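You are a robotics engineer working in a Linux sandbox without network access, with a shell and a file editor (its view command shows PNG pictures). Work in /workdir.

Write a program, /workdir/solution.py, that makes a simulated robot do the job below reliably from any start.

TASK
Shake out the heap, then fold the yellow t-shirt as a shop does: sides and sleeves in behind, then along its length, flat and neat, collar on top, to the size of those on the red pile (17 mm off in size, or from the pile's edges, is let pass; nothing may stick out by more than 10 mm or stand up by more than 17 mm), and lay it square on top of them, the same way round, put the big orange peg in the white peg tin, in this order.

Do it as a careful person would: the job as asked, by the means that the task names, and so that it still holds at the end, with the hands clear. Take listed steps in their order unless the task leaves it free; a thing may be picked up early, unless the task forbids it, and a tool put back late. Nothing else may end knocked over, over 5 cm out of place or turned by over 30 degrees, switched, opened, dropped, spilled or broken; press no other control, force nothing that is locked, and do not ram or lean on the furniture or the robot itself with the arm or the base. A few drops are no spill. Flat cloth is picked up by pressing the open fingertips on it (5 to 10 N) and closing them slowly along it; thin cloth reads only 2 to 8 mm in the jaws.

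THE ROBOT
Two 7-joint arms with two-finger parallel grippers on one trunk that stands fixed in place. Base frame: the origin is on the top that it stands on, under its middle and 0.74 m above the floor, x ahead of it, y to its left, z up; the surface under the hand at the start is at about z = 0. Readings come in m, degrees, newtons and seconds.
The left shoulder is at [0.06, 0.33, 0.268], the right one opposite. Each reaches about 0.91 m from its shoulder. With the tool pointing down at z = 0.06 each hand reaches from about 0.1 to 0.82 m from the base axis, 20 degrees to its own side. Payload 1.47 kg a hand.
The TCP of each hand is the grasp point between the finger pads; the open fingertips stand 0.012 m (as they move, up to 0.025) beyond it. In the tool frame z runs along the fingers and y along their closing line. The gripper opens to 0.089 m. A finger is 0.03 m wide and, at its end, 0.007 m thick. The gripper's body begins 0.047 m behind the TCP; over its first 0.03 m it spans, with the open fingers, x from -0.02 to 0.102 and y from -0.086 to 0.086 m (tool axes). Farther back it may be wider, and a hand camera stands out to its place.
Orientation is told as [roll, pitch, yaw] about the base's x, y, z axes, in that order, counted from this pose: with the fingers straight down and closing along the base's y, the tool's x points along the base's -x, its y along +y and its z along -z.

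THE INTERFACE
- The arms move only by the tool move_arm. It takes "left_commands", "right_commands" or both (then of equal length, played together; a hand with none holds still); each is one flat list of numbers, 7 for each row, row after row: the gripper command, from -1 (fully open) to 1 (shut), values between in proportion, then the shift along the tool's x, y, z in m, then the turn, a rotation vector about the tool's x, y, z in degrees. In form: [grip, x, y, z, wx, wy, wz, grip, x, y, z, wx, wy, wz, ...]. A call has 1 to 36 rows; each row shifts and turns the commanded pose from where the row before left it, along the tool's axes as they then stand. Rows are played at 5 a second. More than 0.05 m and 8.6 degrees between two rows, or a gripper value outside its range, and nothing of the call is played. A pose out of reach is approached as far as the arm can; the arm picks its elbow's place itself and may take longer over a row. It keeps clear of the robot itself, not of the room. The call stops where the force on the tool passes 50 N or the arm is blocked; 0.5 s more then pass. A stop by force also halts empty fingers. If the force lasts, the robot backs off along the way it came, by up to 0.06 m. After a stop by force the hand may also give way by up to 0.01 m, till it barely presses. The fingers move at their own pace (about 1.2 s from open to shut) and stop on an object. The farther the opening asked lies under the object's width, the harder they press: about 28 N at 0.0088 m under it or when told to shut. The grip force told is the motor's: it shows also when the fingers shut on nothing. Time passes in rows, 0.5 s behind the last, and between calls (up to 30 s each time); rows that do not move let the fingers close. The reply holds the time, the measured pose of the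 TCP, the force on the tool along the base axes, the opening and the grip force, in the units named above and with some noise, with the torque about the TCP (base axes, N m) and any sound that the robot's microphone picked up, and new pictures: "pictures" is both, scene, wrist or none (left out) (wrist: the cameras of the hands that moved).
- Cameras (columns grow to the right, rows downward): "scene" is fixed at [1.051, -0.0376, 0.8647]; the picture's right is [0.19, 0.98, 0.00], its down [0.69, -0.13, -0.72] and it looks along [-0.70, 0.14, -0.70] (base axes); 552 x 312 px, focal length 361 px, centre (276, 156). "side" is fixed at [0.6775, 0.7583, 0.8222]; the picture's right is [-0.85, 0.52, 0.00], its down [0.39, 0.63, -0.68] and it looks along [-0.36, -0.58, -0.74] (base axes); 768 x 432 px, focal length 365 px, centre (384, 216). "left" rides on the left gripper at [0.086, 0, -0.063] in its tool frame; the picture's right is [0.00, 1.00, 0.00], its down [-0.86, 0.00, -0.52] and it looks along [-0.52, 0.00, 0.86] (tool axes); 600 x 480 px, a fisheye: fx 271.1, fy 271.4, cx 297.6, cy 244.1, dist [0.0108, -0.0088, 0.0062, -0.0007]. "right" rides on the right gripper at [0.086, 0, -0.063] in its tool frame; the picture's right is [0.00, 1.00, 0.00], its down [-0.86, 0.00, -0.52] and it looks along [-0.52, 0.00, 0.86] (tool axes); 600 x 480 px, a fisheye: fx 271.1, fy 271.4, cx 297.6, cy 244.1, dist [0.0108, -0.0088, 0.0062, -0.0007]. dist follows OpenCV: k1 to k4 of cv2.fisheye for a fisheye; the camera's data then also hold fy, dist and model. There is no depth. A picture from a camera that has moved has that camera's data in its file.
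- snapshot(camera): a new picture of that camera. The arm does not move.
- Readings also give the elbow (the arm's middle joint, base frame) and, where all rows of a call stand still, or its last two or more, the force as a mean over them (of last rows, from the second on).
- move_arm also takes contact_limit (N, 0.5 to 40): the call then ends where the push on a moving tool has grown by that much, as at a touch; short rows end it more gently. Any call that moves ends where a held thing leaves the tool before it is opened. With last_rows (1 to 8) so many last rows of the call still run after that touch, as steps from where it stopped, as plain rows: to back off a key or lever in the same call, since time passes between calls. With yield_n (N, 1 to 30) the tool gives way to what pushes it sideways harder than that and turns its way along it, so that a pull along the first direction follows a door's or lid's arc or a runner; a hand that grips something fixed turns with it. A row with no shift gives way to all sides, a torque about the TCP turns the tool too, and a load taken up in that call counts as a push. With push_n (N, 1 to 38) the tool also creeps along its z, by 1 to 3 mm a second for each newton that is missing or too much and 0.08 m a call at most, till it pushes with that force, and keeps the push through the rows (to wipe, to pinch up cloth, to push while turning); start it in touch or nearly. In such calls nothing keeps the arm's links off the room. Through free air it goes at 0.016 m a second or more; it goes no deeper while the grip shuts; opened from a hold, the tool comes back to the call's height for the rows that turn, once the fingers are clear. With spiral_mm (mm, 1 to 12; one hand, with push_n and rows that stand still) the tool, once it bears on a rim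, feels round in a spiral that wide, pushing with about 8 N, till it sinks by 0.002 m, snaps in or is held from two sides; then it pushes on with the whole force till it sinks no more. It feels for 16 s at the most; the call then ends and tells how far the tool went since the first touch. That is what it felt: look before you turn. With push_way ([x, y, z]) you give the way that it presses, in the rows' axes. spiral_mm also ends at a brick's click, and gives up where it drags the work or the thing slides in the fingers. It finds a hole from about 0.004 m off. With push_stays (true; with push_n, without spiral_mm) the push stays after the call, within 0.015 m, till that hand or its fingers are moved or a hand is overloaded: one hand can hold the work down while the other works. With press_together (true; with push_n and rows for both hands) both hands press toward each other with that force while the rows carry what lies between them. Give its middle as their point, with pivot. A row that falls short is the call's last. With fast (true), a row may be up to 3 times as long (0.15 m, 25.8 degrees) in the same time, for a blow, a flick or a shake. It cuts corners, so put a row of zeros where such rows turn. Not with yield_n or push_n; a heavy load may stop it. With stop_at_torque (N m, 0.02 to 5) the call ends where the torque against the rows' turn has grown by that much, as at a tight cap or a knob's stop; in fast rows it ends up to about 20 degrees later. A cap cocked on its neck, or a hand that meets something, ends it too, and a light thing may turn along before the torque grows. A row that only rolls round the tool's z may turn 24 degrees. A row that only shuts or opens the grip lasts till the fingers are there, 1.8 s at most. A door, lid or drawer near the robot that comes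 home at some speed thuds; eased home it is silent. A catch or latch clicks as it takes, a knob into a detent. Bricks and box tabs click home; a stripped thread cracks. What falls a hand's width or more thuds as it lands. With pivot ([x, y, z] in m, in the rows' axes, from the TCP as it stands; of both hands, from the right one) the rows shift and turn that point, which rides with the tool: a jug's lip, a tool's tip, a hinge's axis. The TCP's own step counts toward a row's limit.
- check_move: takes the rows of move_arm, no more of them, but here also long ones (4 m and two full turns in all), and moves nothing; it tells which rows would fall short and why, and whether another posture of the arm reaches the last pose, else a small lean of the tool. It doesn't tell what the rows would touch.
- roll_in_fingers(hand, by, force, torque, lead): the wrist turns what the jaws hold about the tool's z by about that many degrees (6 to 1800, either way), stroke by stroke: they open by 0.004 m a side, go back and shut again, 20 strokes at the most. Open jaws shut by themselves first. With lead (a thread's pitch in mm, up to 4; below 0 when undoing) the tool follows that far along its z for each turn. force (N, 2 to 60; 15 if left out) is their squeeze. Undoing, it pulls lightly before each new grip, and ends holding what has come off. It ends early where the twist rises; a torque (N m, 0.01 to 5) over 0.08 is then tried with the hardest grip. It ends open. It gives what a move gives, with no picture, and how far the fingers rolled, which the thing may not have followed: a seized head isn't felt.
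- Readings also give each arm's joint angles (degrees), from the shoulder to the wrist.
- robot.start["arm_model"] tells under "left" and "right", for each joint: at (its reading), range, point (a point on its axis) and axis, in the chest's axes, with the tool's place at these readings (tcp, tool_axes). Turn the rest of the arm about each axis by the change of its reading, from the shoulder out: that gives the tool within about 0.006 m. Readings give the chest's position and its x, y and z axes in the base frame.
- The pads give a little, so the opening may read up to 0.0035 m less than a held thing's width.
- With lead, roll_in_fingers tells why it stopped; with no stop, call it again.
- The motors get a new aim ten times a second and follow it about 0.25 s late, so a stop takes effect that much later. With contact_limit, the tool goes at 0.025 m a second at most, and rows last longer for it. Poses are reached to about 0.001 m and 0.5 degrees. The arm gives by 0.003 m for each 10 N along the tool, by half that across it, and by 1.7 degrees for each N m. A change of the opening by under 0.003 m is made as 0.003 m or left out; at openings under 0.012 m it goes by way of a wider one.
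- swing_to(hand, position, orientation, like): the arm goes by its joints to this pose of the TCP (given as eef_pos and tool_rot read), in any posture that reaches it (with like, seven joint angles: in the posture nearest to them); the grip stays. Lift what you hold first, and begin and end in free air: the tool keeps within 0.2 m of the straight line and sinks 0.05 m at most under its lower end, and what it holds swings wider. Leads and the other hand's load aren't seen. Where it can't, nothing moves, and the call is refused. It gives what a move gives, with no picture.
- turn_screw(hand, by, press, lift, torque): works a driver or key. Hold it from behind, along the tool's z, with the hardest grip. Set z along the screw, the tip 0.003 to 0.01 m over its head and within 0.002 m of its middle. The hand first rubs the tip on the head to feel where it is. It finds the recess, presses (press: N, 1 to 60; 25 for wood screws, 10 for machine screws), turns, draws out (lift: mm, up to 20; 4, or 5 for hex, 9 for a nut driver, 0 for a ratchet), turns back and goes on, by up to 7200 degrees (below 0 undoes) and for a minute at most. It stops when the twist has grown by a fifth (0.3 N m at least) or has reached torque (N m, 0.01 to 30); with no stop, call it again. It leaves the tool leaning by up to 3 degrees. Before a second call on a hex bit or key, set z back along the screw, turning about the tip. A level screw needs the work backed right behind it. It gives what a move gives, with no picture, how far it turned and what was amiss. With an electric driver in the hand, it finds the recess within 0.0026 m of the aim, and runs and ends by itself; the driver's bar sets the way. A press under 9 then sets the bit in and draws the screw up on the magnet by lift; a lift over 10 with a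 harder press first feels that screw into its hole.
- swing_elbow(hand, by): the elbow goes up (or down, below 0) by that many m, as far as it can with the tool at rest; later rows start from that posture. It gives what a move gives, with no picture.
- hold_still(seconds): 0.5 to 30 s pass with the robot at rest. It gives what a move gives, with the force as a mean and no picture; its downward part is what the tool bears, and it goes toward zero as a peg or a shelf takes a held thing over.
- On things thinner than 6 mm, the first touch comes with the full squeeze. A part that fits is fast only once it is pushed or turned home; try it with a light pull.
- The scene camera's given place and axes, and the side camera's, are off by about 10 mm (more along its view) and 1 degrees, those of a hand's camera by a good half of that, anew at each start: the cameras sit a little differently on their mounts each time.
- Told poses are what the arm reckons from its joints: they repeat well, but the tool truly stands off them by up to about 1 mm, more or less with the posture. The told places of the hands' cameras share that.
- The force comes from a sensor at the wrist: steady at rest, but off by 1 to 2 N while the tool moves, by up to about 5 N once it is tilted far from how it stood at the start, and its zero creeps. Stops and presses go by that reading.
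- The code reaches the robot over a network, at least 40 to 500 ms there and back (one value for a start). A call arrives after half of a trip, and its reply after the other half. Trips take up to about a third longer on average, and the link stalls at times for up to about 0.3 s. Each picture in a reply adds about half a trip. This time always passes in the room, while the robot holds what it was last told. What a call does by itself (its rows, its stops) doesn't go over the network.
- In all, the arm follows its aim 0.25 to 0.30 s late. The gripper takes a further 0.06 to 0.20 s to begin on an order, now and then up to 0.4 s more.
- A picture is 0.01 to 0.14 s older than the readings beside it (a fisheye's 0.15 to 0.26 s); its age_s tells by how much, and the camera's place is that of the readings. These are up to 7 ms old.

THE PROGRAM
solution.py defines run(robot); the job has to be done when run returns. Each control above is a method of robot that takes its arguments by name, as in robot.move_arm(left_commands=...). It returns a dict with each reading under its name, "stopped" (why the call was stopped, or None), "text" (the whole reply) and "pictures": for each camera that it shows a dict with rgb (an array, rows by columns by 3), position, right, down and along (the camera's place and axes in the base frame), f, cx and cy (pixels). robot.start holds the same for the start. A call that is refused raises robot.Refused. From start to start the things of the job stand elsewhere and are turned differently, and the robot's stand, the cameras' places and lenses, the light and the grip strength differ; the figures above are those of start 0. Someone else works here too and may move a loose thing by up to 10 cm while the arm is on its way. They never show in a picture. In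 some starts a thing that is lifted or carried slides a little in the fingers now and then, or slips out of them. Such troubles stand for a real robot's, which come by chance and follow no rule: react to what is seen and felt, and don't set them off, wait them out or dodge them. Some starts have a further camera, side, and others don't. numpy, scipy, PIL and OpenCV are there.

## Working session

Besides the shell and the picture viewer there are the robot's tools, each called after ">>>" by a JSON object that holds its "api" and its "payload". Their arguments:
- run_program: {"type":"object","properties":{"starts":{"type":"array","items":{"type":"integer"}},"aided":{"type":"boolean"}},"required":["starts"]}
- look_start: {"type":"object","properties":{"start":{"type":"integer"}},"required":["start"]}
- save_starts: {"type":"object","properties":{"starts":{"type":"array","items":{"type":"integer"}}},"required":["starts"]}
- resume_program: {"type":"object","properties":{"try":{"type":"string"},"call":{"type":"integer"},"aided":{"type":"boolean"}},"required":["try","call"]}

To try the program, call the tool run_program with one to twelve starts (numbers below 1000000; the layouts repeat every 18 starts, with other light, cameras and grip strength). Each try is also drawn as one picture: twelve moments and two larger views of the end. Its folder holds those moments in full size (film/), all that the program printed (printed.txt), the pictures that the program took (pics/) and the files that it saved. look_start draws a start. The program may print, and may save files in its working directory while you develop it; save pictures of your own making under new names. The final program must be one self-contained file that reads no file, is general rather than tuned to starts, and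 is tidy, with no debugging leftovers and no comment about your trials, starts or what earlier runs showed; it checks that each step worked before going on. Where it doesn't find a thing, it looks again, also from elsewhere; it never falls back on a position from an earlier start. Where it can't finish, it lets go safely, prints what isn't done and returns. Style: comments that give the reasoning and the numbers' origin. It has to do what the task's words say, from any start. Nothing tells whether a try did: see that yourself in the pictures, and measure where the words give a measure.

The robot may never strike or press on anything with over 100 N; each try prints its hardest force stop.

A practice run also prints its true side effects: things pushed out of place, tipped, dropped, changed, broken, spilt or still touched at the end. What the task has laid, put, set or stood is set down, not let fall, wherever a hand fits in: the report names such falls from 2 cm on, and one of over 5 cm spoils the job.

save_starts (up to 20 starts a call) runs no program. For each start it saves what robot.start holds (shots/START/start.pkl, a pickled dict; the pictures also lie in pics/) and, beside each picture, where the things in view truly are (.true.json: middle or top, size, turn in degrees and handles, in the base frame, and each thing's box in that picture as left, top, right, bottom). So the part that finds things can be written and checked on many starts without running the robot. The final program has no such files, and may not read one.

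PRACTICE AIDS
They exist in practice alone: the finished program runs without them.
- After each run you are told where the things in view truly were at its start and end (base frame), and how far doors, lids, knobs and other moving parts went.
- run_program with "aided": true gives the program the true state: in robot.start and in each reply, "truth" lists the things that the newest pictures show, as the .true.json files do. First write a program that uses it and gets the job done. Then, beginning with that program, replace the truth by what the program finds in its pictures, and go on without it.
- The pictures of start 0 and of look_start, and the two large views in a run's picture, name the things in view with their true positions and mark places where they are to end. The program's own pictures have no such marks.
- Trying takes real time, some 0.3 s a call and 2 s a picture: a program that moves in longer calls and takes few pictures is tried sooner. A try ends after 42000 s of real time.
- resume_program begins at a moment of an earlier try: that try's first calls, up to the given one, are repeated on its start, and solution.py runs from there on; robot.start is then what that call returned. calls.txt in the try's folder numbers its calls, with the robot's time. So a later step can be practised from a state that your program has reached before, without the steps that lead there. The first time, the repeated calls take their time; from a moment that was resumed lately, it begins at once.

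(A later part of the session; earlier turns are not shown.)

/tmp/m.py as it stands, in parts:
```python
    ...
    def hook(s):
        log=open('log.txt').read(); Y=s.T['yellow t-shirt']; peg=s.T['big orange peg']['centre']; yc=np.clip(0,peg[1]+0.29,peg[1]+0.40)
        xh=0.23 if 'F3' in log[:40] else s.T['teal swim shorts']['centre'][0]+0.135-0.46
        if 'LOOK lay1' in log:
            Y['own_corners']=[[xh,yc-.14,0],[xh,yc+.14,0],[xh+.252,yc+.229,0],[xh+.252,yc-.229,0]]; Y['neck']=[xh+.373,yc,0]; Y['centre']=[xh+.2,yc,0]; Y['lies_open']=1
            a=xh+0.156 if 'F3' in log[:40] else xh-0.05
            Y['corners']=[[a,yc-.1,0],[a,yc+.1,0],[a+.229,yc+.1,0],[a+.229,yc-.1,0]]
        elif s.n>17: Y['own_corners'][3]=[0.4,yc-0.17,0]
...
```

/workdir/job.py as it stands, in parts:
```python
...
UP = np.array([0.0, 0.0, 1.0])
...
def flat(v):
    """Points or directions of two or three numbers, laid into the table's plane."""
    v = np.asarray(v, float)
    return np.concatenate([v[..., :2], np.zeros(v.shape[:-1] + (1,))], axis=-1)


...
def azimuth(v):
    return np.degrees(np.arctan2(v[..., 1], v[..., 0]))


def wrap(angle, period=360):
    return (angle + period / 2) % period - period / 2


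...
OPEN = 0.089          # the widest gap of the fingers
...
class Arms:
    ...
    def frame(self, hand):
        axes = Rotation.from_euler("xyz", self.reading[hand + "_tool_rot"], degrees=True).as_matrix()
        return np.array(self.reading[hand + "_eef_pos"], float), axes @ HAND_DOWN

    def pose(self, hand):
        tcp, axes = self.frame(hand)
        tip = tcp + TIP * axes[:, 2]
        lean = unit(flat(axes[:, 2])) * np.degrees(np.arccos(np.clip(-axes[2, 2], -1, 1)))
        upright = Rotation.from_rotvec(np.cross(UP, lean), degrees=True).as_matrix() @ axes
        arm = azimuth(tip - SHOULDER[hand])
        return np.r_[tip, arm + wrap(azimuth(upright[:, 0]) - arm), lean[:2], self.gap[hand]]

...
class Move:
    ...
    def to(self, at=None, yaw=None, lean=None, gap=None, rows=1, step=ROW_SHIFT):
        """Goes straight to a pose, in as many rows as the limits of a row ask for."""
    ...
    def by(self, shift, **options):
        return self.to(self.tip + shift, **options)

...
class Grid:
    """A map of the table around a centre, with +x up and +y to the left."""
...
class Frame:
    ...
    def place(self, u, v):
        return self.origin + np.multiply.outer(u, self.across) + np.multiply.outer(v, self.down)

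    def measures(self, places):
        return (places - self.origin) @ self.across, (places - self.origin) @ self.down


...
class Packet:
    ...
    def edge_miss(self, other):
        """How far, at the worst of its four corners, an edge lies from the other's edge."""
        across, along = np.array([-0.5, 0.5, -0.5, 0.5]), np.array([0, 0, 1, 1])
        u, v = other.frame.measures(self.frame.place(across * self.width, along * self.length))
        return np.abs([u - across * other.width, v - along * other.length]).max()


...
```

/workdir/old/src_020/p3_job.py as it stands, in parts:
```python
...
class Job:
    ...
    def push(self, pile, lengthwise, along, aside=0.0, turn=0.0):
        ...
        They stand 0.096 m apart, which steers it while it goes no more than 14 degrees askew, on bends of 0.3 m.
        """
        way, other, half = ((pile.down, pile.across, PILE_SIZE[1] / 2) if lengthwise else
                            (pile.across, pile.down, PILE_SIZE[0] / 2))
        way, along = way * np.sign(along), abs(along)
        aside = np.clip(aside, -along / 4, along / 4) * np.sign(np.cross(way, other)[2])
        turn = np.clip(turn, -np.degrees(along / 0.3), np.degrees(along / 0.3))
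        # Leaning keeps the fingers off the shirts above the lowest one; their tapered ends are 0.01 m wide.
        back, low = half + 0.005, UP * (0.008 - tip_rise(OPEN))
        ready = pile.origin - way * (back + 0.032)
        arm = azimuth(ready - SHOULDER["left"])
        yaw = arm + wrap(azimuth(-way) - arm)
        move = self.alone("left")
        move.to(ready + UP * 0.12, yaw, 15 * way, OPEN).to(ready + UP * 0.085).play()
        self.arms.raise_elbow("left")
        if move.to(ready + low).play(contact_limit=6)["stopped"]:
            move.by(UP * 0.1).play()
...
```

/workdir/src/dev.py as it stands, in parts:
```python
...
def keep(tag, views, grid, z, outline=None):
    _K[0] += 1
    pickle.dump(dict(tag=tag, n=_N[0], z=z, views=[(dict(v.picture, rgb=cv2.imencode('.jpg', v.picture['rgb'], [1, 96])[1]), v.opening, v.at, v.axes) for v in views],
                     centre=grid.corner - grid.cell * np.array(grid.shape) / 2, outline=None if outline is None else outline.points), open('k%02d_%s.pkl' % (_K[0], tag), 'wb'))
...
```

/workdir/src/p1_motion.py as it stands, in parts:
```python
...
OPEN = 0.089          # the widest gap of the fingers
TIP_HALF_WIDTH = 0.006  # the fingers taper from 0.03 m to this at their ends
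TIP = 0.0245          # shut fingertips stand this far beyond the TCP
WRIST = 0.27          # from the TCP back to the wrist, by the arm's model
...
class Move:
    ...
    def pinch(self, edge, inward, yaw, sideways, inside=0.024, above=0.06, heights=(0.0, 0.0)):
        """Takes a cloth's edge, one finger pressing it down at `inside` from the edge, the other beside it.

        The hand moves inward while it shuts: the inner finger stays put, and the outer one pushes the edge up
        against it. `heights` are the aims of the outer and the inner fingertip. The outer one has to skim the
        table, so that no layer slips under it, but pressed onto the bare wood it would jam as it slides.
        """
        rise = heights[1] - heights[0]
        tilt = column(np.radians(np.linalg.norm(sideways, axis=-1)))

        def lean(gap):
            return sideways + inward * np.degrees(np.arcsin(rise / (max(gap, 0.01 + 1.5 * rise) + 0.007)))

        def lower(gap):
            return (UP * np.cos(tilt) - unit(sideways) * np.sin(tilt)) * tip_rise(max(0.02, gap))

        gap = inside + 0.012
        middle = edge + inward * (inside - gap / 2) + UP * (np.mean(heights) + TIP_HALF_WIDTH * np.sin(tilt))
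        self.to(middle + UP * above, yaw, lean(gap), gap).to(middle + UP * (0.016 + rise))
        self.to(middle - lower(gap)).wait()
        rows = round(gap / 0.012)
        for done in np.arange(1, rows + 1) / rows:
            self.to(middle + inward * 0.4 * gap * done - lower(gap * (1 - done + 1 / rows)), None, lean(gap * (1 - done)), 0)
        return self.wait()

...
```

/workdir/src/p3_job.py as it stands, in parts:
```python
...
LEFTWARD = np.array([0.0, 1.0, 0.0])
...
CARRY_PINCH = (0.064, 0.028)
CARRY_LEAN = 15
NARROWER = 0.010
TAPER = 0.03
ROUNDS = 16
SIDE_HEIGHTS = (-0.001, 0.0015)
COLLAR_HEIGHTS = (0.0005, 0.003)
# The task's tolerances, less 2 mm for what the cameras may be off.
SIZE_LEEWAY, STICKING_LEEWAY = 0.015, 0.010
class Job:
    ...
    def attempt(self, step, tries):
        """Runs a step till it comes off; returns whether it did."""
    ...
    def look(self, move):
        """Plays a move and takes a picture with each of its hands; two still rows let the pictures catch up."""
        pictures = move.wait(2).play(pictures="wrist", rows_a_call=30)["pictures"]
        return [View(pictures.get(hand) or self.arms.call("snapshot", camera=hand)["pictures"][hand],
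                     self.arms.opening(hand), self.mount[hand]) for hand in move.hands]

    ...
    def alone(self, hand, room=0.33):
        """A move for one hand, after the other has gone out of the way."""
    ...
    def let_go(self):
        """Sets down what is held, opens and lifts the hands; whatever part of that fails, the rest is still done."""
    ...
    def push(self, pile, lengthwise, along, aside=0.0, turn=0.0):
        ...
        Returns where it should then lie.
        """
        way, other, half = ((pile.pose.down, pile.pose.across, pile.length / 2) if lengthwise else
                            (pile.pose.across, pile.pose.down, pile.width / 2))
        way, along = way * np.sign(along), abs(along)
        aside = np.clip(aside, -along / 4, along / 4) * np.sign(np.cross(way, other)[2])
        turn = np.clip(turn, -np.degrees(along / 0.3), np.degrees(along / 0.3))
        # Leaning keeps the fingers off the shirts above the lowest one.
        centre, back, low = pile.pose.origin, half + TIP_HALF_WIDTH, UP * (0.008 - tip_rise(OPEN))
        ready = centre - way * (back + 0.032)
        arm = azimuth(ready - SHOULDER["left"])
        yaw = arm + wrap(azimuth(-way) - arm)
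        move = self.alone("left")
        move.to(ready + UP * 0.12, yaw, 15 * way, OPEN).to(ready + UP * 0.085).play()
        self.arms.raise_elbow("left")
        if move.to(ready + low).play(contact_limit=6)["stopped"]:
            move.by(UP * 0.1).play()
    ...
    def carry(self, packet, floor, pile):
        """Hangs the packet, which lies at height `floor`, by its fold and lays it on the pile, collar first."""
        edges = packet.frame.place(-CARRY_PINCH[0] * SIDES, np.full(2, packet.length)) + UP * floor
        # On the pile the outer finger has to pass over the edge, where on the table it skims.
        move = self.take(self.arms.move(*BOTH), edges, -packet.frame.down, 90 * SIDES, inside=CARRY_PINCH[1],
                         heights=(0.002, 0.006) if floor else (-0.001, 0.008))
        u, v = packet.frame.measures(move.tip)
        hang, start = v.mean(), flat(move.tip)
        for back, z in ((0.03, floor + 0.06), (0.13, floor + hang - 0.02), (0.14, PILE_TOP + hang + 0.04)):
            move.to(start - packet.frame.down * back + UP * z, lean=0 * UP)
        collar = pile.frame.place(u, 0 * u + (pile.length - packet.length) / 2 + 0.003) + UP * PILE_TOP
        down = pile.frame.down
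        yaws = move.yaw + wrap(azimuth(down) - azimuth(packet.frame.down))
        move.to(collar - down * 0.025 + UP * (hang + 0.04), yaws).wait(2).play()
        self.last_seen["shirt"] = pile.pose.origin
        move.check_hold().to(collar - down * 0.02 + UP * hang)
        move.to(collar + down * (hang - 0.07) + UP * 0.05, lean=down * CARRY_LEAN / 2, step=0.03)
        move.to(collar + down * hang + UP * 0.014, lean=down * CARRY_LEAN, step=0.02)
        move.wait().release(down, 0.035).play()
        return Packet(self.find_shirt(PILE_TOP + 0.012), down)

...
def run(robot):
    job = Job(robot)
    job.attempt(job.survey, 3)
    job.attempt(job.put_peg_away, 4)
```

```bash
cd /workdir && tail -c +29001 src/p3_job.py; echo ------; cat src/dev.py; echo -----; cat exp/e020.py; cat tools/build.sh
```

```text
elf):
        def find(views, grid):
            peg = find_peg(views, grid, self.table)
            return peg and (peg[0], peg)
        return self.search("peg", find)

    def find_tin(self):
        def find(views, grid):
            tin = find_tin(views, grid, self.table)
            return None if tin is None else (tin, tin)
        return self.search("tin", find)

    def take_peg(self, hand):
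        """Takes the peg across its middle, after a last look from close by, and lifts it just over the tin's height."""
        peg, axis = self.find_peg()
        move = self.alone(hand)
        yaw = self.yaw_for(hand, peg, np.cross(axis, UP), 45 * SIDE[hand])
        found = find_peg(self.look(move.to(peg + UP * 0.11, yaw, 0 * UP, 0.04)), Grid(peg, 0.2, 0.001), self.table)
        if found is None:
            raise Setback("the peg is no longer there")
        peg, axis = found
        yaw = self.yaw_for(hand, peg, np.cross(axis, UP), yaw)
        move.to(peg + UP * 0.11, yaw).to(peg + UP * 0.07).play()
        if move.to(peg + UP * 0.003).play(contact_limit=4)["stopped"] and move.tip[0, 2] > 0.008:
            raise Setback("a finger came down on something")
        move.to(gap=0.008).wait().by(UP * (TIN_HEIGHT + 0.022)).play()
        if not self.holding():
            raise Setback("the peg is not in the hand")
        return move

    def put_peg_away(self):
        tin = self.find_tin()
        if holds_peg(self.views, tin):
            return
        hand = BOTH[int(tin[1] < 0)]
        outward, over = SIDE[hand] * LEFTWARD, UP * (TIN_HEIGHT + 0.025)
        move = self.take_peg(hand)
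        # The peg has 7 mm to spare at each end; if one meets the rim, it sits off centre in the fingers.
        for offset in (0, 0.008, -0.008, 0.016, -0.016):
            views = self.look(move.to(tin - 0.085 * outward + over, 90 * SIDE[hand], 25 * outward))
            tin = find_tin(views, Grid(tin, 0.2, 0.001), self.table)
            tin = self.find_tin() if tin is None else tin
            move.restart()
            move.to(tin + offset * outward + over, lean=0 * UP).by(UP * -0.012).play()
            move.to(tin + offset * outward + UP * 0.004).play(contact_limit=4)
            if move.check_hold().tip[0, 2] < 0.02:
                break
            move.to(flat(move.tip) + over).play()
        else:
            raise Setback("the peg does not go into the tin")
        move.to(gap=0.026).wait().by(UP * 0.15).play()
        self.last_seen["tin"] = tin
        tin = self.find_tin()
        if not holds_peg(self.views, tin):
            raise Setback("the peg is not in the tin")


def run(robot):
    job = Job(robot)
    job.attempt(job.survey, 3)
    job.attempt(job.put_peg_away, 4)
------


# ===== development only =====
import sys, os, re, time, contextlib, traceback, pickle
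np.set_printoptions(precision=3, suppress=True, linewidth=220)
_m = re.search(r'start(\d+)', os.getcwd()); START = int(_m.group(1)) if _m else -1
SCENE = set()
_call = Arms.call; _N = [0]; _TRUTH = {}; _K = [0]
def call(self, control, **k):
    t = time.time(); c = self.reading.get('clock', 0); _N[0] += 1
    names = [f.name for f in traceback.extract_stack() if f.name not in ('call', 'play', 'look', '<module>', 'run', 'main', 'w')]; who = names[-2:]
    if k.get('pictures') == 'none' and set(names) & SCENE: k['pictures'] = 'both'
    L = _call(self, control, **k); R = self.reading
    print('#%d %s %s t=%.1f (+%.1f) real %.0f' % (_N[0], control[:5], '/'.join(who), R['clock'], R['clock'] - c, time.time() - t), L['stopped'] or '')
    for h in BOTH:
        if h + '_commands' in k or k.get('hand') == h:
            p = self.pose(h); print('     ', h[0], p[:3], 'yaw %.0f lean' % p[3], p[4:6].round(), 'F', R[h + '_ft_force'], 'o', R[h + '_opening'], 'q', np.round(R[h + '_joint angles']).astype(int).tolist())
    for l in L['text'].split('\n'):
        if not re.match(r'(clock|left_|right_|chest|(left|right) joints allow)', l) and l.strip(): print('      >', l[:300])
    T = L.get('truth', []) if k.get('pictures', 'none') != 'none' else []
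    if isinstance(T, dict): T = T.get('things', T)
    for t in T:
        if t['name'] == 'yellow t-shirt': print('      Y corners', t['corners'], 'own', t['own_corners'], 'neck', t['neck'], 'top', t['top_z'], 'open', t['lies_open']); break
    return L
Arms.call = call
def keep(tag, views, grid, z, outline=None):
    _K[0] += 1
    pickle.dump(dict(tag=tag, n=_N[0], z=z, views=[(dict(v.picture, rgb=cv2.imencode('.jpg', v.picture['rgb'], [1, 96])[1]), v.opening, v.at, v.axes) for v in views],
                     centre=grid.corner - grid.cell * np.array(grid.shape) / 2, outline=None if outline is None else outline.points), open('k%02d_%s.pkl' % (_K[0], tag), 'wb'))
_patches = Table.patches
def patches(self, views, grid, z, colour, *a, **k):
    r = _patches(self, views, grid, z, colour, *a, **k)
    if len(views) <= 4:
        who = [f.name for f in traceback.extract_stack() if f.name in dir(Job) and f.name not in ('search', 'find_patch', 'find_shirt')]
        keep(who[-1] if who else 'x', views, grid, z, r[0] if r else None); print('   KEEP', _K[0], who[-1:], r and (r[0].centre[:2], round(r[0].area, 4)))
    return r
Table.patches = patches
_pk = Packet.__init__
def pk(self, *a, **k):
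    _pk(self, *a, **k); print('   PACKET', self.pose.origin[:2], 'collar az %.1f  %.3f x %.3f out %.3f' % (azimuth(-self.frame.down), self.width, self.length, self.sticks_out))
Packet.__init__ = pk
_ts = Job.take_stock
def ts(self, pairs):
    _ts(self, pairs); print('   STOCK lane %.3f xe %.3f' % (self.lane, self.table.far_edge), self.last_seen); pickle.dump((self.table.corners, self.mount, self.lane), open('stock.pkl', 'wb'))
Job.take_stock = ts
main = run
def run(robot):
    t0 = time.time()
    with open('log.txt', 'w', buffering=1) as f, contextlib.redirect_stdout(f):
        try: main(robot)
        except Exception: traceback.print_exc(file=f); print(traceback.format_exc()[-200:], file=sys.stderr)
    print('real', int(time.time() - t0), 'calls', _N[0])
-----
SCENE = {'stack'}
#     inside  sleeve ends   lean end  collar heights   carry pinch    lean
V = {0: (.024, (.012, .02), 30, 15, (.0005, .003), (.064, .028), 0), 1: (.016, (.012, .02), 30, 15, (.0005, .003), (.064, .02), 0),
     2: (.024, (.016, .026), 30, 30, (.0005, .004), (.064, .04), 0), 3: (.016, (.012, .02), 45, 30, (.0005, .002), (.075, .028), 20),
     4: (.024, (.012, .02), 45, 15, (.001, .003), (.075, .02), 20), 7: (.016, (.016, .026), 30, 0, (.0005, .003), (.064, .04), 20),
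     17: (.024, (.012, .02), 15, 15, (.0005, .003), (.064, .028), 20), 10: (.024, (.012, .02), 30, 15, (.001, .003), (.064, .028), 0),
     13: (.024, (.012, .02), 30, 15, (.0005, .003), (.064, .028), 0), 5: (.016, (.012, .02), 30, 15, (.0005, .004), (.064, .02), 0),
     9: (.024, (.016, .026), 45, 30, (.0005, .002), (.075, .028), 0), 16: (.016, (.012, .02), 15, 15, (.0005, .003), (.064, .035), 0)}
SLEEVE_INSIDE, SLEEVE_ENDS, FOLD_LEAN, END_LEAN, COLLAR_HEIGHTS, CARRY_PINCH, CARRY_LEAN = V[START % 18]; ROUNDS = 9
def say(tag, p): print('%s %.3f x %.3f out %.3f' % (tag, p.width, p.length, p.sticks_out), file=sys.stderr)
def loose_flat(j, sh):
    o = j.find_shirt(); hem = find_hem(o); s = hem and find_flat_shirt(o, hem)
    if not s:
        print('not flat', file=sys.stderr); u, v = sh.measures(o.points); body = (v > 0.25) & (v < 0.36)
        mid = (np.median(u[body & (u > u.mean())]) + np.median(u[body & (u < u.mean())])) / 2
        s = o.fit(SHOULDERS, Frame(sh.place(mid, v.min()), sh.down))[0]
    return s, o
def stereo(j, tag, spot, z):
    move = j.alone('left'); spot = flat(spot) + UP * (0.2 + z)
    views = j.look(move.to(spot - [0.03, 0.04, 0], 90, 25 * LEFTWARD, OPEN)) + j.look(move.by([0.06, 0, 0]))
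    keep('st_' + tag, views, Grid(spot, 0.2, 0.001), z)
def rest(j, sh, o, pile):
    last = [sh]
    def ff():
        s, o = loose_flat(j, last[0]); last[0] = s; return s, o
    j.find_flat = ff; sh, o = j.free_sleeves(sh, o)
    strip, o = j.fold_sides(sh, o, pile.width + 0.01); stereo(j, 'strip', strip.place(0, 0.2), 0.01)
    p = j.fold_length(strip, o, pile.length + 0.01); say('folded', p); stereo(j, 'packet', p.centre, 0.02)
    pile = j.find_pile(); home = pile.pose; far = home.origin[1] > 0.42
    if far:
        j.move_pile('pile', lambda: j.find_pile().pose, Frame([min(0.36, j.table.far_edge - 0.25), max(0.25, j.lane + 0.215)], heading(180)), 0.03); pile = j.find_pile()
    p = j.stack(p, pile); say('stacked', p); print(np.round(pile.frame.measures(p.frame.origin), 3), np.round(wrap(azimuth(p.frame.down) - azimuth(pile.frame.down)), 1), file=sys.stderr)
    stereo(j, 'stack', p.centre, 0.06)
    p = j.pat(p, PILE_TOP); say('patted', p); stereo(j, 'pat', p.centre, 0.06)
    if far:
        u, v = p.frame.measures(pile.centre)
        def find():
            f = Packet(j.find_shirt(PILE_TOP + 0.012), heading(180)).frame; return Frame(f.place(u, v), f.down)
        j.move_pile('shirt', find, home, 0.008)
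def main(robot):
    j = Job(robot); j.survey(); pile = j.find_pile()
    try:
        sh, o = j.spread(); print('FLAT', sh.origin, azimuth(sh.down)); rest(j, sh, o, pile)
    except Setback as e:
        print('SETBACK', e, file=sys.stderr); traceback.print_exc(file=sys.stdout); j.let_go()
    j.put_peg_away(); print('peg ok', file=sys.stderr)
#!/bin/sh
# build.sh [dev suffix]: job.py from the parts; solution.py = job.py (+ dev suffix)
cd /workdir; cat src/p1_motion.py src/p2_vision.py src/p3_job.py > job.py
if [ -n "$1" ]; then cat job.py src/dev.py $1 > solution.py; fi
```

```bash
cd /workdir && python3 - <<'EOF'
import re
p='src/p1_motion.py'; s=open(p).read()
s=s.replace("TIP_HALF_WIDTH = 0.006  # the fingers taper from 0.03 m to this at their ends\n","FINGER_WIDTH = 0.029\n")
s=s.replace("TIP_HALF_WIDTH * np.sin(tilt)","FINGER_WIDTH / 2 * np.sin(tilt)")
open(p,'w').write(s)
p='src/p3_job.py'; s=open(p).read()
s=s.replace("half + TIP_HALF_WIDTH,","half + 0.005,")
s=s.replace("(0.002, 0.006) if floor else (-0.001, 0.008))","(0.002, 0.006) if floor else CARRY_HEIGHTS)")
s=s.replace("CARRY_LEAN = 15\n","CARRY_LEAN = 15\nCARRY_HEIGHTS = (0.0005, 0.008)\n")
s=s[:s.index("def run(robot):")]+'''def run(robot):
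    job = Job(robot)
    if not job.attempt(job.survey, 3):
        print("Not done: the whole job.")
        return
    for left in reversed(range(FOLDING_TRIES)):
        job.last_try = not left or job.arms.reading["clock"] > LATE
        if job.attempt(job.fold_and_stack, 1) or job.last_try:
            break
    steps = (("folding the shirt onto the pile", job.stacked),
             ("pushing the pile back to its place", job.attempt(job.return_pile, 3)),
             ("putting the peg in its tin", job.attempt(job.put_peg_away, 4)))
    job.let_go()
    for step, done in steps:
        if not done:
            print(f"Not done: {step}.")
    for flaw in job.flaws:
        print(f"Not as asked: {flaw}.")
'''
s=s.replace("ROUNDS = 16\n","ROUNDS = 16\nFOLDING_TRIES = 4\nLATE = 900\n")
open(p,'w').write(s)
EOF
grep -n "TIP_HALF" src/*.py tools/*.py | head; cat tools/mock5.py; cat tools/kv.py; cat tools/hs.py; cat tools/hm.py; for s in 0 1 3 17; do tail -1 runs/020_start$s/printed.txt; grep -o "t=[0-9.]*" runs/020_start$s/log.txt | tail -1; done
```

```text
"""kinematic mock of the whole job"""
import sys,io,contextlib,types,traceback; sys.path.insert(0,'/workdir/tools'); sys.path.insert(0,'/workdir')
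from mock import *
Mock.hold_still=lambda s,seconds:s.out(1); Mock.swing_elbow=lambda s,hand,by:s.out(2)
for n in map(int,sys.argv[1:]):
    G_={'START':n}; exec(open('/workdir/job.py').read()+'\nimport sys,traceback\n'+open('/workdir/exp/dry.py').read().split('def attempt')[0].replace('.385','.42').replace('.24, .128','.229, .133'),G_); J=types.SimpleNamespace(**G_)
    T=lay(n%18); heap=np.array(T['yellow t-shirt']['centre']); peg=np.array(T['big orange peg']['centre']); P=T['folded red t-shirt']; tin=J.flat(peg)+[.08,-.13,0]
    m=Mock(n); j=J.Job(m)
    for k,h in enumerate(J.BOTH): j.arms.swing(h,np.array([0.36,0.28*J.SIDES[k],0.275]),140*J.SIDES[k],10*J.heading(140*J.SIDES[k]))
    j.table=types.SimpleNamespace(far_edge=round((heap[0]+0.12-0.03)/0.05)*0.05+0.03); j.lane=max(-.165,np.clip(0,peg[1]+0.28,P['centre'][1]-0.375))
    J.Job.look=lambda j,m:(m.wait(2).play(),[])[1]
    J.Job.holding=lambda j:[h for h in J.BOTH if j.arms.gap[h]<.02]
    _st=J.stance
    def st(h,e,i):
        r=_st(h,e,i); sk=J.wrap(J.azimuth(r[0])-J.azimuth(i))
        if abs(sk)>1 or np.linalg.norm(r[1]) or not J.SPAN[0]<J.span(h,e+i*.02,r[1]+r[0]*7)<J.SPAN[1]: print('   stance',h,e.round(2),'skew %.0f'%sk,r[1].round(),'span %.3f'%J.span(h,e+i*.02,r[1]+r[0]*7),file=sys.stderr)
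        return r
    G_['stance']=st
    def find_pile(j,covered=False):
        j.views_of(np.array(P['centre'])); d=-J.heading(P['yaw']+90); return J.Packet(J.poly(J.Frame(np.array(P['centre'])-d*0.11,d),J.PACK))
    J.Job.find_pile=find_pile; _p=J.Job.push
    def push(j,pile,l,along,aside=0,turn=0):
        c=_p(j,pile,l,along,aside,turn); P['centre']=c; P['yaw']+=np.clip(turn,-np.degrees(abs(along)/.3),np.degrees(abs(along)/.3)); print('   push',l,c.round(3),round(P['yaw']+90),file=sys.stderr); return c
    J.Job.push=push
    sh=J.Frame([min(0.625,j.table.far_edge-0.012)-0.44,j.lane,0],J.heading(0)); k=[0]
    def find_shirt(z=0):
        c=j.last_seen.get('shirt',np.array([0.4,j.lane,0])); j.views_of(c); who=sys._getframe(1).f_code.co_name
        f=J.Frame([sh.origin[0],c[1],0],sh.down)
        if who=='find_flat': return J.poly(f,J.FULL)
        if who=='fold_side' and not k[0]:
            k[0]=1; o=J.poly(f,J.FULL); o.points[:,1]=np.minimum(o.points[:,1],c[1]+0.09); return o
        if who=='fold_side': return J.poly(f,J.STRIP)
        d=-sh.down if who in('fold_length','stack') else -J.heading(P['yaw']+90); return J.poly(J.Frame(c-d*0.11,d),J.PACK)
    j.find_shirt=find_shirt; j.views_of(sh.place(0,0.2)); print('==',n,'lane %.2f'%j.lane,file=sys.stderr)
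    def spread():
        j.shake(J.poly(J.Frame(heap-[0.05,0,0],J.heading(0)),[(0,0),(.08,0),(.08,.1)]),-72); j.views_of(sh.place(0,0.2))
        j.lay_by_ends(J.poly(J.Frame([0.4,j.lane-0.22,0],J.heading(90)),[(0,0),(.05,0),(.05,.44)]),75,-90); j.views_of(sh.place(0,0.2))
        j.lay_by_hem(np.array([[0.58,j.lane+.16,0],[0.58,j.lane-.16,0]]),J.heading(180)); j.views_of(sh.place(0,0.2))
        return sh,J.poly(sh,J.FULL)
    j.spread=spread; j.roomy_side=-1 if j.lane<0 else 1
    j.fold_and_stack(); pile=j.find_pile()
    j.carry(pile,J.PILE_TOP,pile); j.clear_pile(pile); j.return_pile()
    G_['find_tin']=lambda *a:tin; G_['find_peg']=lambda *a:(J.flat(peg),J.heading(T['big orange peg']['yaw'])); hp=iter([0,1]); G_['holds_peg']=lambda *a:next(hp)
    j.last_seen.update(peg=J.flat(peg),tin=tin); j.put_peg_away(); j.let_go()
    print('   clock',round(m.st['clock']),'calls',m.n,file=sys.stderr)
"""kv.py out.png run_glob [tags] : maps of the kept views, one row per run"""
import sys,glob,pickle,re,os; sys.path.insert(0,'/workdir'); sys.path.insert(0,'/workdir/tools')
import numpy as np, cv2
from job import *
from montage import montage
np.set_printoptions(precision=3,suppress=True,linewidth=200)
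def load(f):
    d=pickle.load(open(f,'rb')); V=[]
    for pic,o,at,axes in d['views']:
        v=View(dict(pic,rgb=cv2.imdecode(pic['rgb'],1)),o,np.zeros(6)); v.at,v.axes=at,axes; V.append(v)
    d['V']=V; return d
def table(run):
    t=Table.__new__(Table); t.corners=pickle.load(open(run+'/stock.pkl','rb'))[0]; t.far_edge=np.sort(t.corners[:,0])[2]; return t
def fused(V,g,z):
    acc=0;w=0
    for v in V:
        rgb,seen=v.onto(g,z); d=np.linalg.norm(g.points(z)-v.at,axis=-1); ww=(seen*(0.2/d)**24+1e-20*0)[...,None]; acc=acc+rgb*ww; w=w+ww
    return np.ascontiguousarray((acc/np.maximum(w,1e-30)).astype(np.uint8)[...,::-1])
def draw(f,half=(0.24,0.29),cell=0.0018,edge=True,centre=None,view=None):
    d=load(f); c=d['centre'] if d['outline'] is None else (d['outline'].min(0)+d['outline'].max(0))/2
    g=Grid(c if centre is None else centre,np.array(half),cell); im=fused(d['V'] if view is None else d['V'][view:view+1],g,d['z'])
    if edge and d['outline'] is not None: cv2.polylines(im,[g.pixels(d['outline']).round().astype(np.int32)],True,(255,0,0),1)
    return im,g,d
def files(run,pat=''): return [f for f in sorted(glob.glob(run+'/k*.pkl')) if re.search(pat,os.path.basename(f))]
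def runs(b,S=None): return sorted(glob.glob(f'/workdir/runs/{b}_start*'),key=lambda r:int(r.split('start')[1])) if S is None else [f'/workdir/runs/{b}_start{s}' for s in S]
def sheet(out,R,pat,cols=None,**k):
    rows=[[(draw(f,**k)[0],r.split('start')[1]+' '+os.path.basename(f)[1:-4]) for f in files(r,pat)] for r in R]
    if cols: it=sum(rows,[])
    else:
        cols=max(map(len,rows)); z=np.zeros_like(max(rows,key=len)[0][0]); it=sum([r+[(z,'')]*(cols-len(r)) for r in rows],[])
    montage([i[0] for i in it],'/workdir/view/'+out,cols,1.0,[i[1] for i in it])
def outline_of(f,z=None):
    d=load(f); g=Grid(d['centre'],np.array([.36,.42]),.0015); z=z or d['z']
    seen=sum(v.onto(g,z)[1] for v in d['V'])>0
    m=agreement(d['V'],g,z,yellow)>.85
    idx=ndimage.distance_transform_edt(~seen,return_distances=False,return_indices=True); m=m[tuple(idx)]
    m&=g.points(0)[...,0]<table(os.path.dirname(f)).far_edge-.004
    return outlines(morph(morph(m,cv2.MORPH_CLOSE,2),cv2.MORPH_OPEN,2),g,.008)[0]
"""hs.py batch tags starts : pictures and height maps of the stereo looks"""
from hm import *
b=sys.argv[1]; tags=sys.argv[2].split(','); S=list(map(int,sys.argv[3:])) or None; ims=[];L=[]
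for r in runs(b,S):
    for t in tags:
        F=files(r,'st_'+t)
        if not F: continue
        fl=0 if t in('strip','packet') else .042
        im,c,h,q=show(F[-1],fl,half=(0.225,0.19) if t=='strip' else (0.15,0.127),cell=0.0015 if t=='strip' else .001)
        m=morph(yellow(*hsv(im[...,::-1].copy())),cv2.MORPH_ERODE,12)&(q>.3); hh=ndimage.median_filter(h,7)[m]-fl
        n=int(load(F[-1])['n']); top=[l for l in open(r+'/log.txt').read().split('#%d '%(n+1))[0].split('\n') if 'Y corners' in l]
        top=float(top[-1].split('top')[1].split()[0])-fl if top else 0
        ims+=[im,c]; L+=[r.split('start')[1]+' '+t,'med %.0f p99 %.0f true %.0f'%(np.median(hh)*1e3,np.percentile(hh,99)*1e3,top*1e3)]
montage(ims,'/workdir/view/a.png',6,1.0,L)
from kv import *
def heights(V, g, zs, win=4):
    cost=[]
    for z in zs:
        M=[]
        for v in V:
            rgb,seen=v.onto(g,z); a=np.log(rgb.astype(np.float32).sum(-1)+30); a=cv2.GaussianBlur(a,(0,0),0.7)-cv2.GaussianBlur(a,(0,0),4); M.append(a)
        b=lambda x:cv2.GaussianBlur(x,(0,0),win)
        cost.append(b(M[0]*M[1])/np.sqrt(b(M[0]**2)*b(M[1]**2)+1e-9))
    C=np.array(cost); C=ndimage.gaussian_filter(C,(0.7,2,2))
    return zs[C.argmax(0)],C.max(0)
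def show(f,floor=0,half=(0.15,0.13),cell=0.0008,centre=None):
    im,g,d=draw(f,half=half,cell=cell,edge=False,centre=centre); h,q=heights(d['V'],g,floor+np.arange(-0.002,0.06,0.001))
    c=cv2.applyColorMap(np.clip((h-floor)/0.05*255,0,255).astype(np.uint8),cv2.COLORMAP_TURBO); c[q<0.2]=0
    return im,c,h,q
if __name__=='__main__':
    ims=[]
    for f,fl in ((files(runs('017',[17])[0],'fold_length')[0],0),(files(runs('017',[17])[0],'_stack')[0],0.042),(files(runs('017',[17])[0],'_pat')[0],0.042)):
        im,c,h,q=show(f,fl,half=(0.15,0.14)); ims+=[im,c]
    for s in (2,3,9):
        f=files(runs('017',[s])[0],'fold_sides')[-1]; im,c,h,q=show(f,0,half=(0.225,0.21),cell=0.0012); ims+=[im,c]
    montage(ims,'/workdir/view/a.png',4,1.0,['']*len(ims))
real 5699 calls 171
t=464.7
real 2945 calls 68
t=203.3
real 3064 calls 85
t=219.1
real 5150 calls 163
t=410.7
```

```bash
cd /workdir; ls runs/020_start0 | head -80; cat runs/020_start0/printed.txt | head -40
```

```text
calls.txt
film
film.png
k01_find_pile.pkl
k02_spread.pkl
k03_spread.pkl
k04_spread.pkl
k05_spread.pkl
k06_free_sleeves.pkl
k07_free_sleeves.pkl
k08_fold_sides.pkl
k09_fold_sides.pkl
k10_st_strip.pkl
k11_fold_length.pkl
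k12_st_packet.pkl
k13_find_pile.pkl
k14_find_pile.pkl
k15_find_pile.pkl
k16_find_pile.pkl
k17_find_pile.pkl
k18_stack.pkl
k19_st_stack.pkl
k20_pat.pkl
k21_st_pat.pkl
k22_move_pile.pkl
k23_move_pile.pkl
k24_move_pile.pkl
k25_move_pile.pkl
k26_find_peg.pkl
k27_find_peg.pkl
k28_put_peg_away.pkl
log.txt
pics
printed.txt
solution.py
stock.pkl
folded 0.188 x 0.221 out 0.008
stacked 0.198 x 0.230 out 0.008
[ 0.003 -0.02 ] -1.3
patted 0.197 x 0.229 out 0.010
peg ok
real 5699 calls 171
```

```bash
cd /workdir && sed -i 's/^LATE = 900/LATE = 1500/' src/p3_job.py && python3 - <<'EOF'
p='src/dev.py'; s=open(p).read()
s=s.replace("""'open', t['lies_open']); break
""","""'open', t['lies_open']); _TRUTH['Y'] = t
        if t['name'] == 'folded red t-shirt': print('      R', t['centre'], t['yaw']); _TRUTH['R'] = t
""")
open(p,'w').write(s)
EOF
cat > exp/stereo.py <<'EOF'
def say(*a): print(*a, file=sys.stderr); print('SAY', *a)
def stereo(j, tag, spot, z):
    move = j.alone('left'); spot = flat(spot) + UP * (0.2 + z)
    views = j.look(move.to(spot - [0.03, 0.04, 0], 90, 25 * LEFTWARD, OPEN)) + j.look(move.by([0.06, 0, 0]))
    keep('st_' + tag, views, Grid(spot, 0.2, 0.001), z)
def after(name, hook):
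    f = getattr(Job, name)
    def w(j, *a, **k):
        r = f(j, *a, **k); hook(j, r, *a); return r
    setattr(Job, name, w)
def size(p): return '%.3f x %.3f out %.3f' % (p.width, p.length, p.sticks_out)
def h_len(j, p, *a): say('folded', size(p), 't', int(j.arms.reading['clock'])); stereo(j, 'packet', p.pose.origin, 0.02)
def h_carry(j, p, old, floor, pile):
    stereo(j, 'stack', p.pose.origin, 0.06)
    say('laid', size(p), 'edge %.3f' % p.edge_miss(pile), np.round(pile.pose.measures(p.pose.origin), 3), '%.1f' % wrap(azimuth(p.frame.down) - azimuth(pile.frame.down)), 'top', _TRUTH.get('Y', {}).get('top_z'))
after('fold_length', h_len); after('carry', h_carry)
_lg = Job.let_go
def lg(j):
    e = sys.exc_info()[1]
    if e: say('SETBACK', traceback.extract_tb(e.__traceback__)[1].name, str(e)[:90]); traceback.print_exc(file=sys.stdout)
    _lg(j)
Job.let_go = lg
_in = Job.insist
def ins(j, good, flaw):
    if not good: say('FLAW', flaw)
    _in(j, good, flaw)
Job.insist = ins
EOF
cat exp/stereo.py > exp/e022.py; cat >> exp/e022.py <<'EOF'
SCENE = {'carry'}
ROUNDS = 9; FOLDING_TRIES = 1
CARRY_LEAN = {6: 15, 8: 0, 11: -15, 12: 15, 14: 0, 15: -15, 0: 15, 1: 0, 3: -15, 10: 15, 13: 0, 17: -15}[START % 18]
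after('fold_sides', lambda j, r, *a: stereo(j, 'strip', r[0].place(0, 0.2), 0.01))
EOF
sh tools/build.sh exp/e022.py && python3 -c "import solution" && python3 tools/mock5.py 0 12 10 2>&1 | tail -30; cat shots/0/*.true.json 2>/dev/null | head -c 1800; ls shots/0
```

```text
== 0 lane 0.00
   stance right [0.56 0.16 0.  ] skew 0 [ 5.  0. -0.] span 0.620
   stance left [ 0.56 -0.16  0.  ] skew 0 [ 5.  0. -0.] span 0.621
   push True [0.4   0.468 0.   ] -20
   push False [0.36  0.225 0.   ] 0
   stance left [0.25 0.29 0.04] skew 0 [ 0. 20. -0.] span 0.154
   push False [0.339 0.507 0.   ] -19
   push True [0.242 0.541 0.   ] -19
   clock 370 calls 145
== 12 lane -0.17
   stance left [ 0.56 -0.33  0.  ] skew -30 [ 26. -15.  -0.] span 0.625
   stance right [ 0.19 -0.24  0.  ] skew 0 [ -0. -20.   0.] span 0.152
   push True [0.343 0.206 0.   ] 13
   push False [0.36  0.059 0.   ] 0
   push False [0.306 0.196 0.   ] 13
   clock 360 calls 142
== 10 lane 0.10
   stance left [0.26 0.33 0.  ] skew 0 [-5. -0.  0.] span 0.154
   stance left [0.26 0.33 0.  ] skew 0 [-5. -0.  0.] span 0.154
   stance right [0.5  0.26 0.  ] skew 0 [15.  0. -0.] span 0.635
   stance left [0.14 0.17 0.  ] skew 0 [ 0. 15. -0.] span 0.168
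   push True [0.33  0.646 0.   ] 0
   push False [0.33  0.324 0.   ] 0
   stance left [0.21 0.39 0.04] skew 0 [  0. -20.  -0.] span 0.149
   push False [0.246 0.645 0.   ] 0
   push True [0.164 0.645 0.   ] 0
   clock 361 calls 140
pics
start.pkl
```

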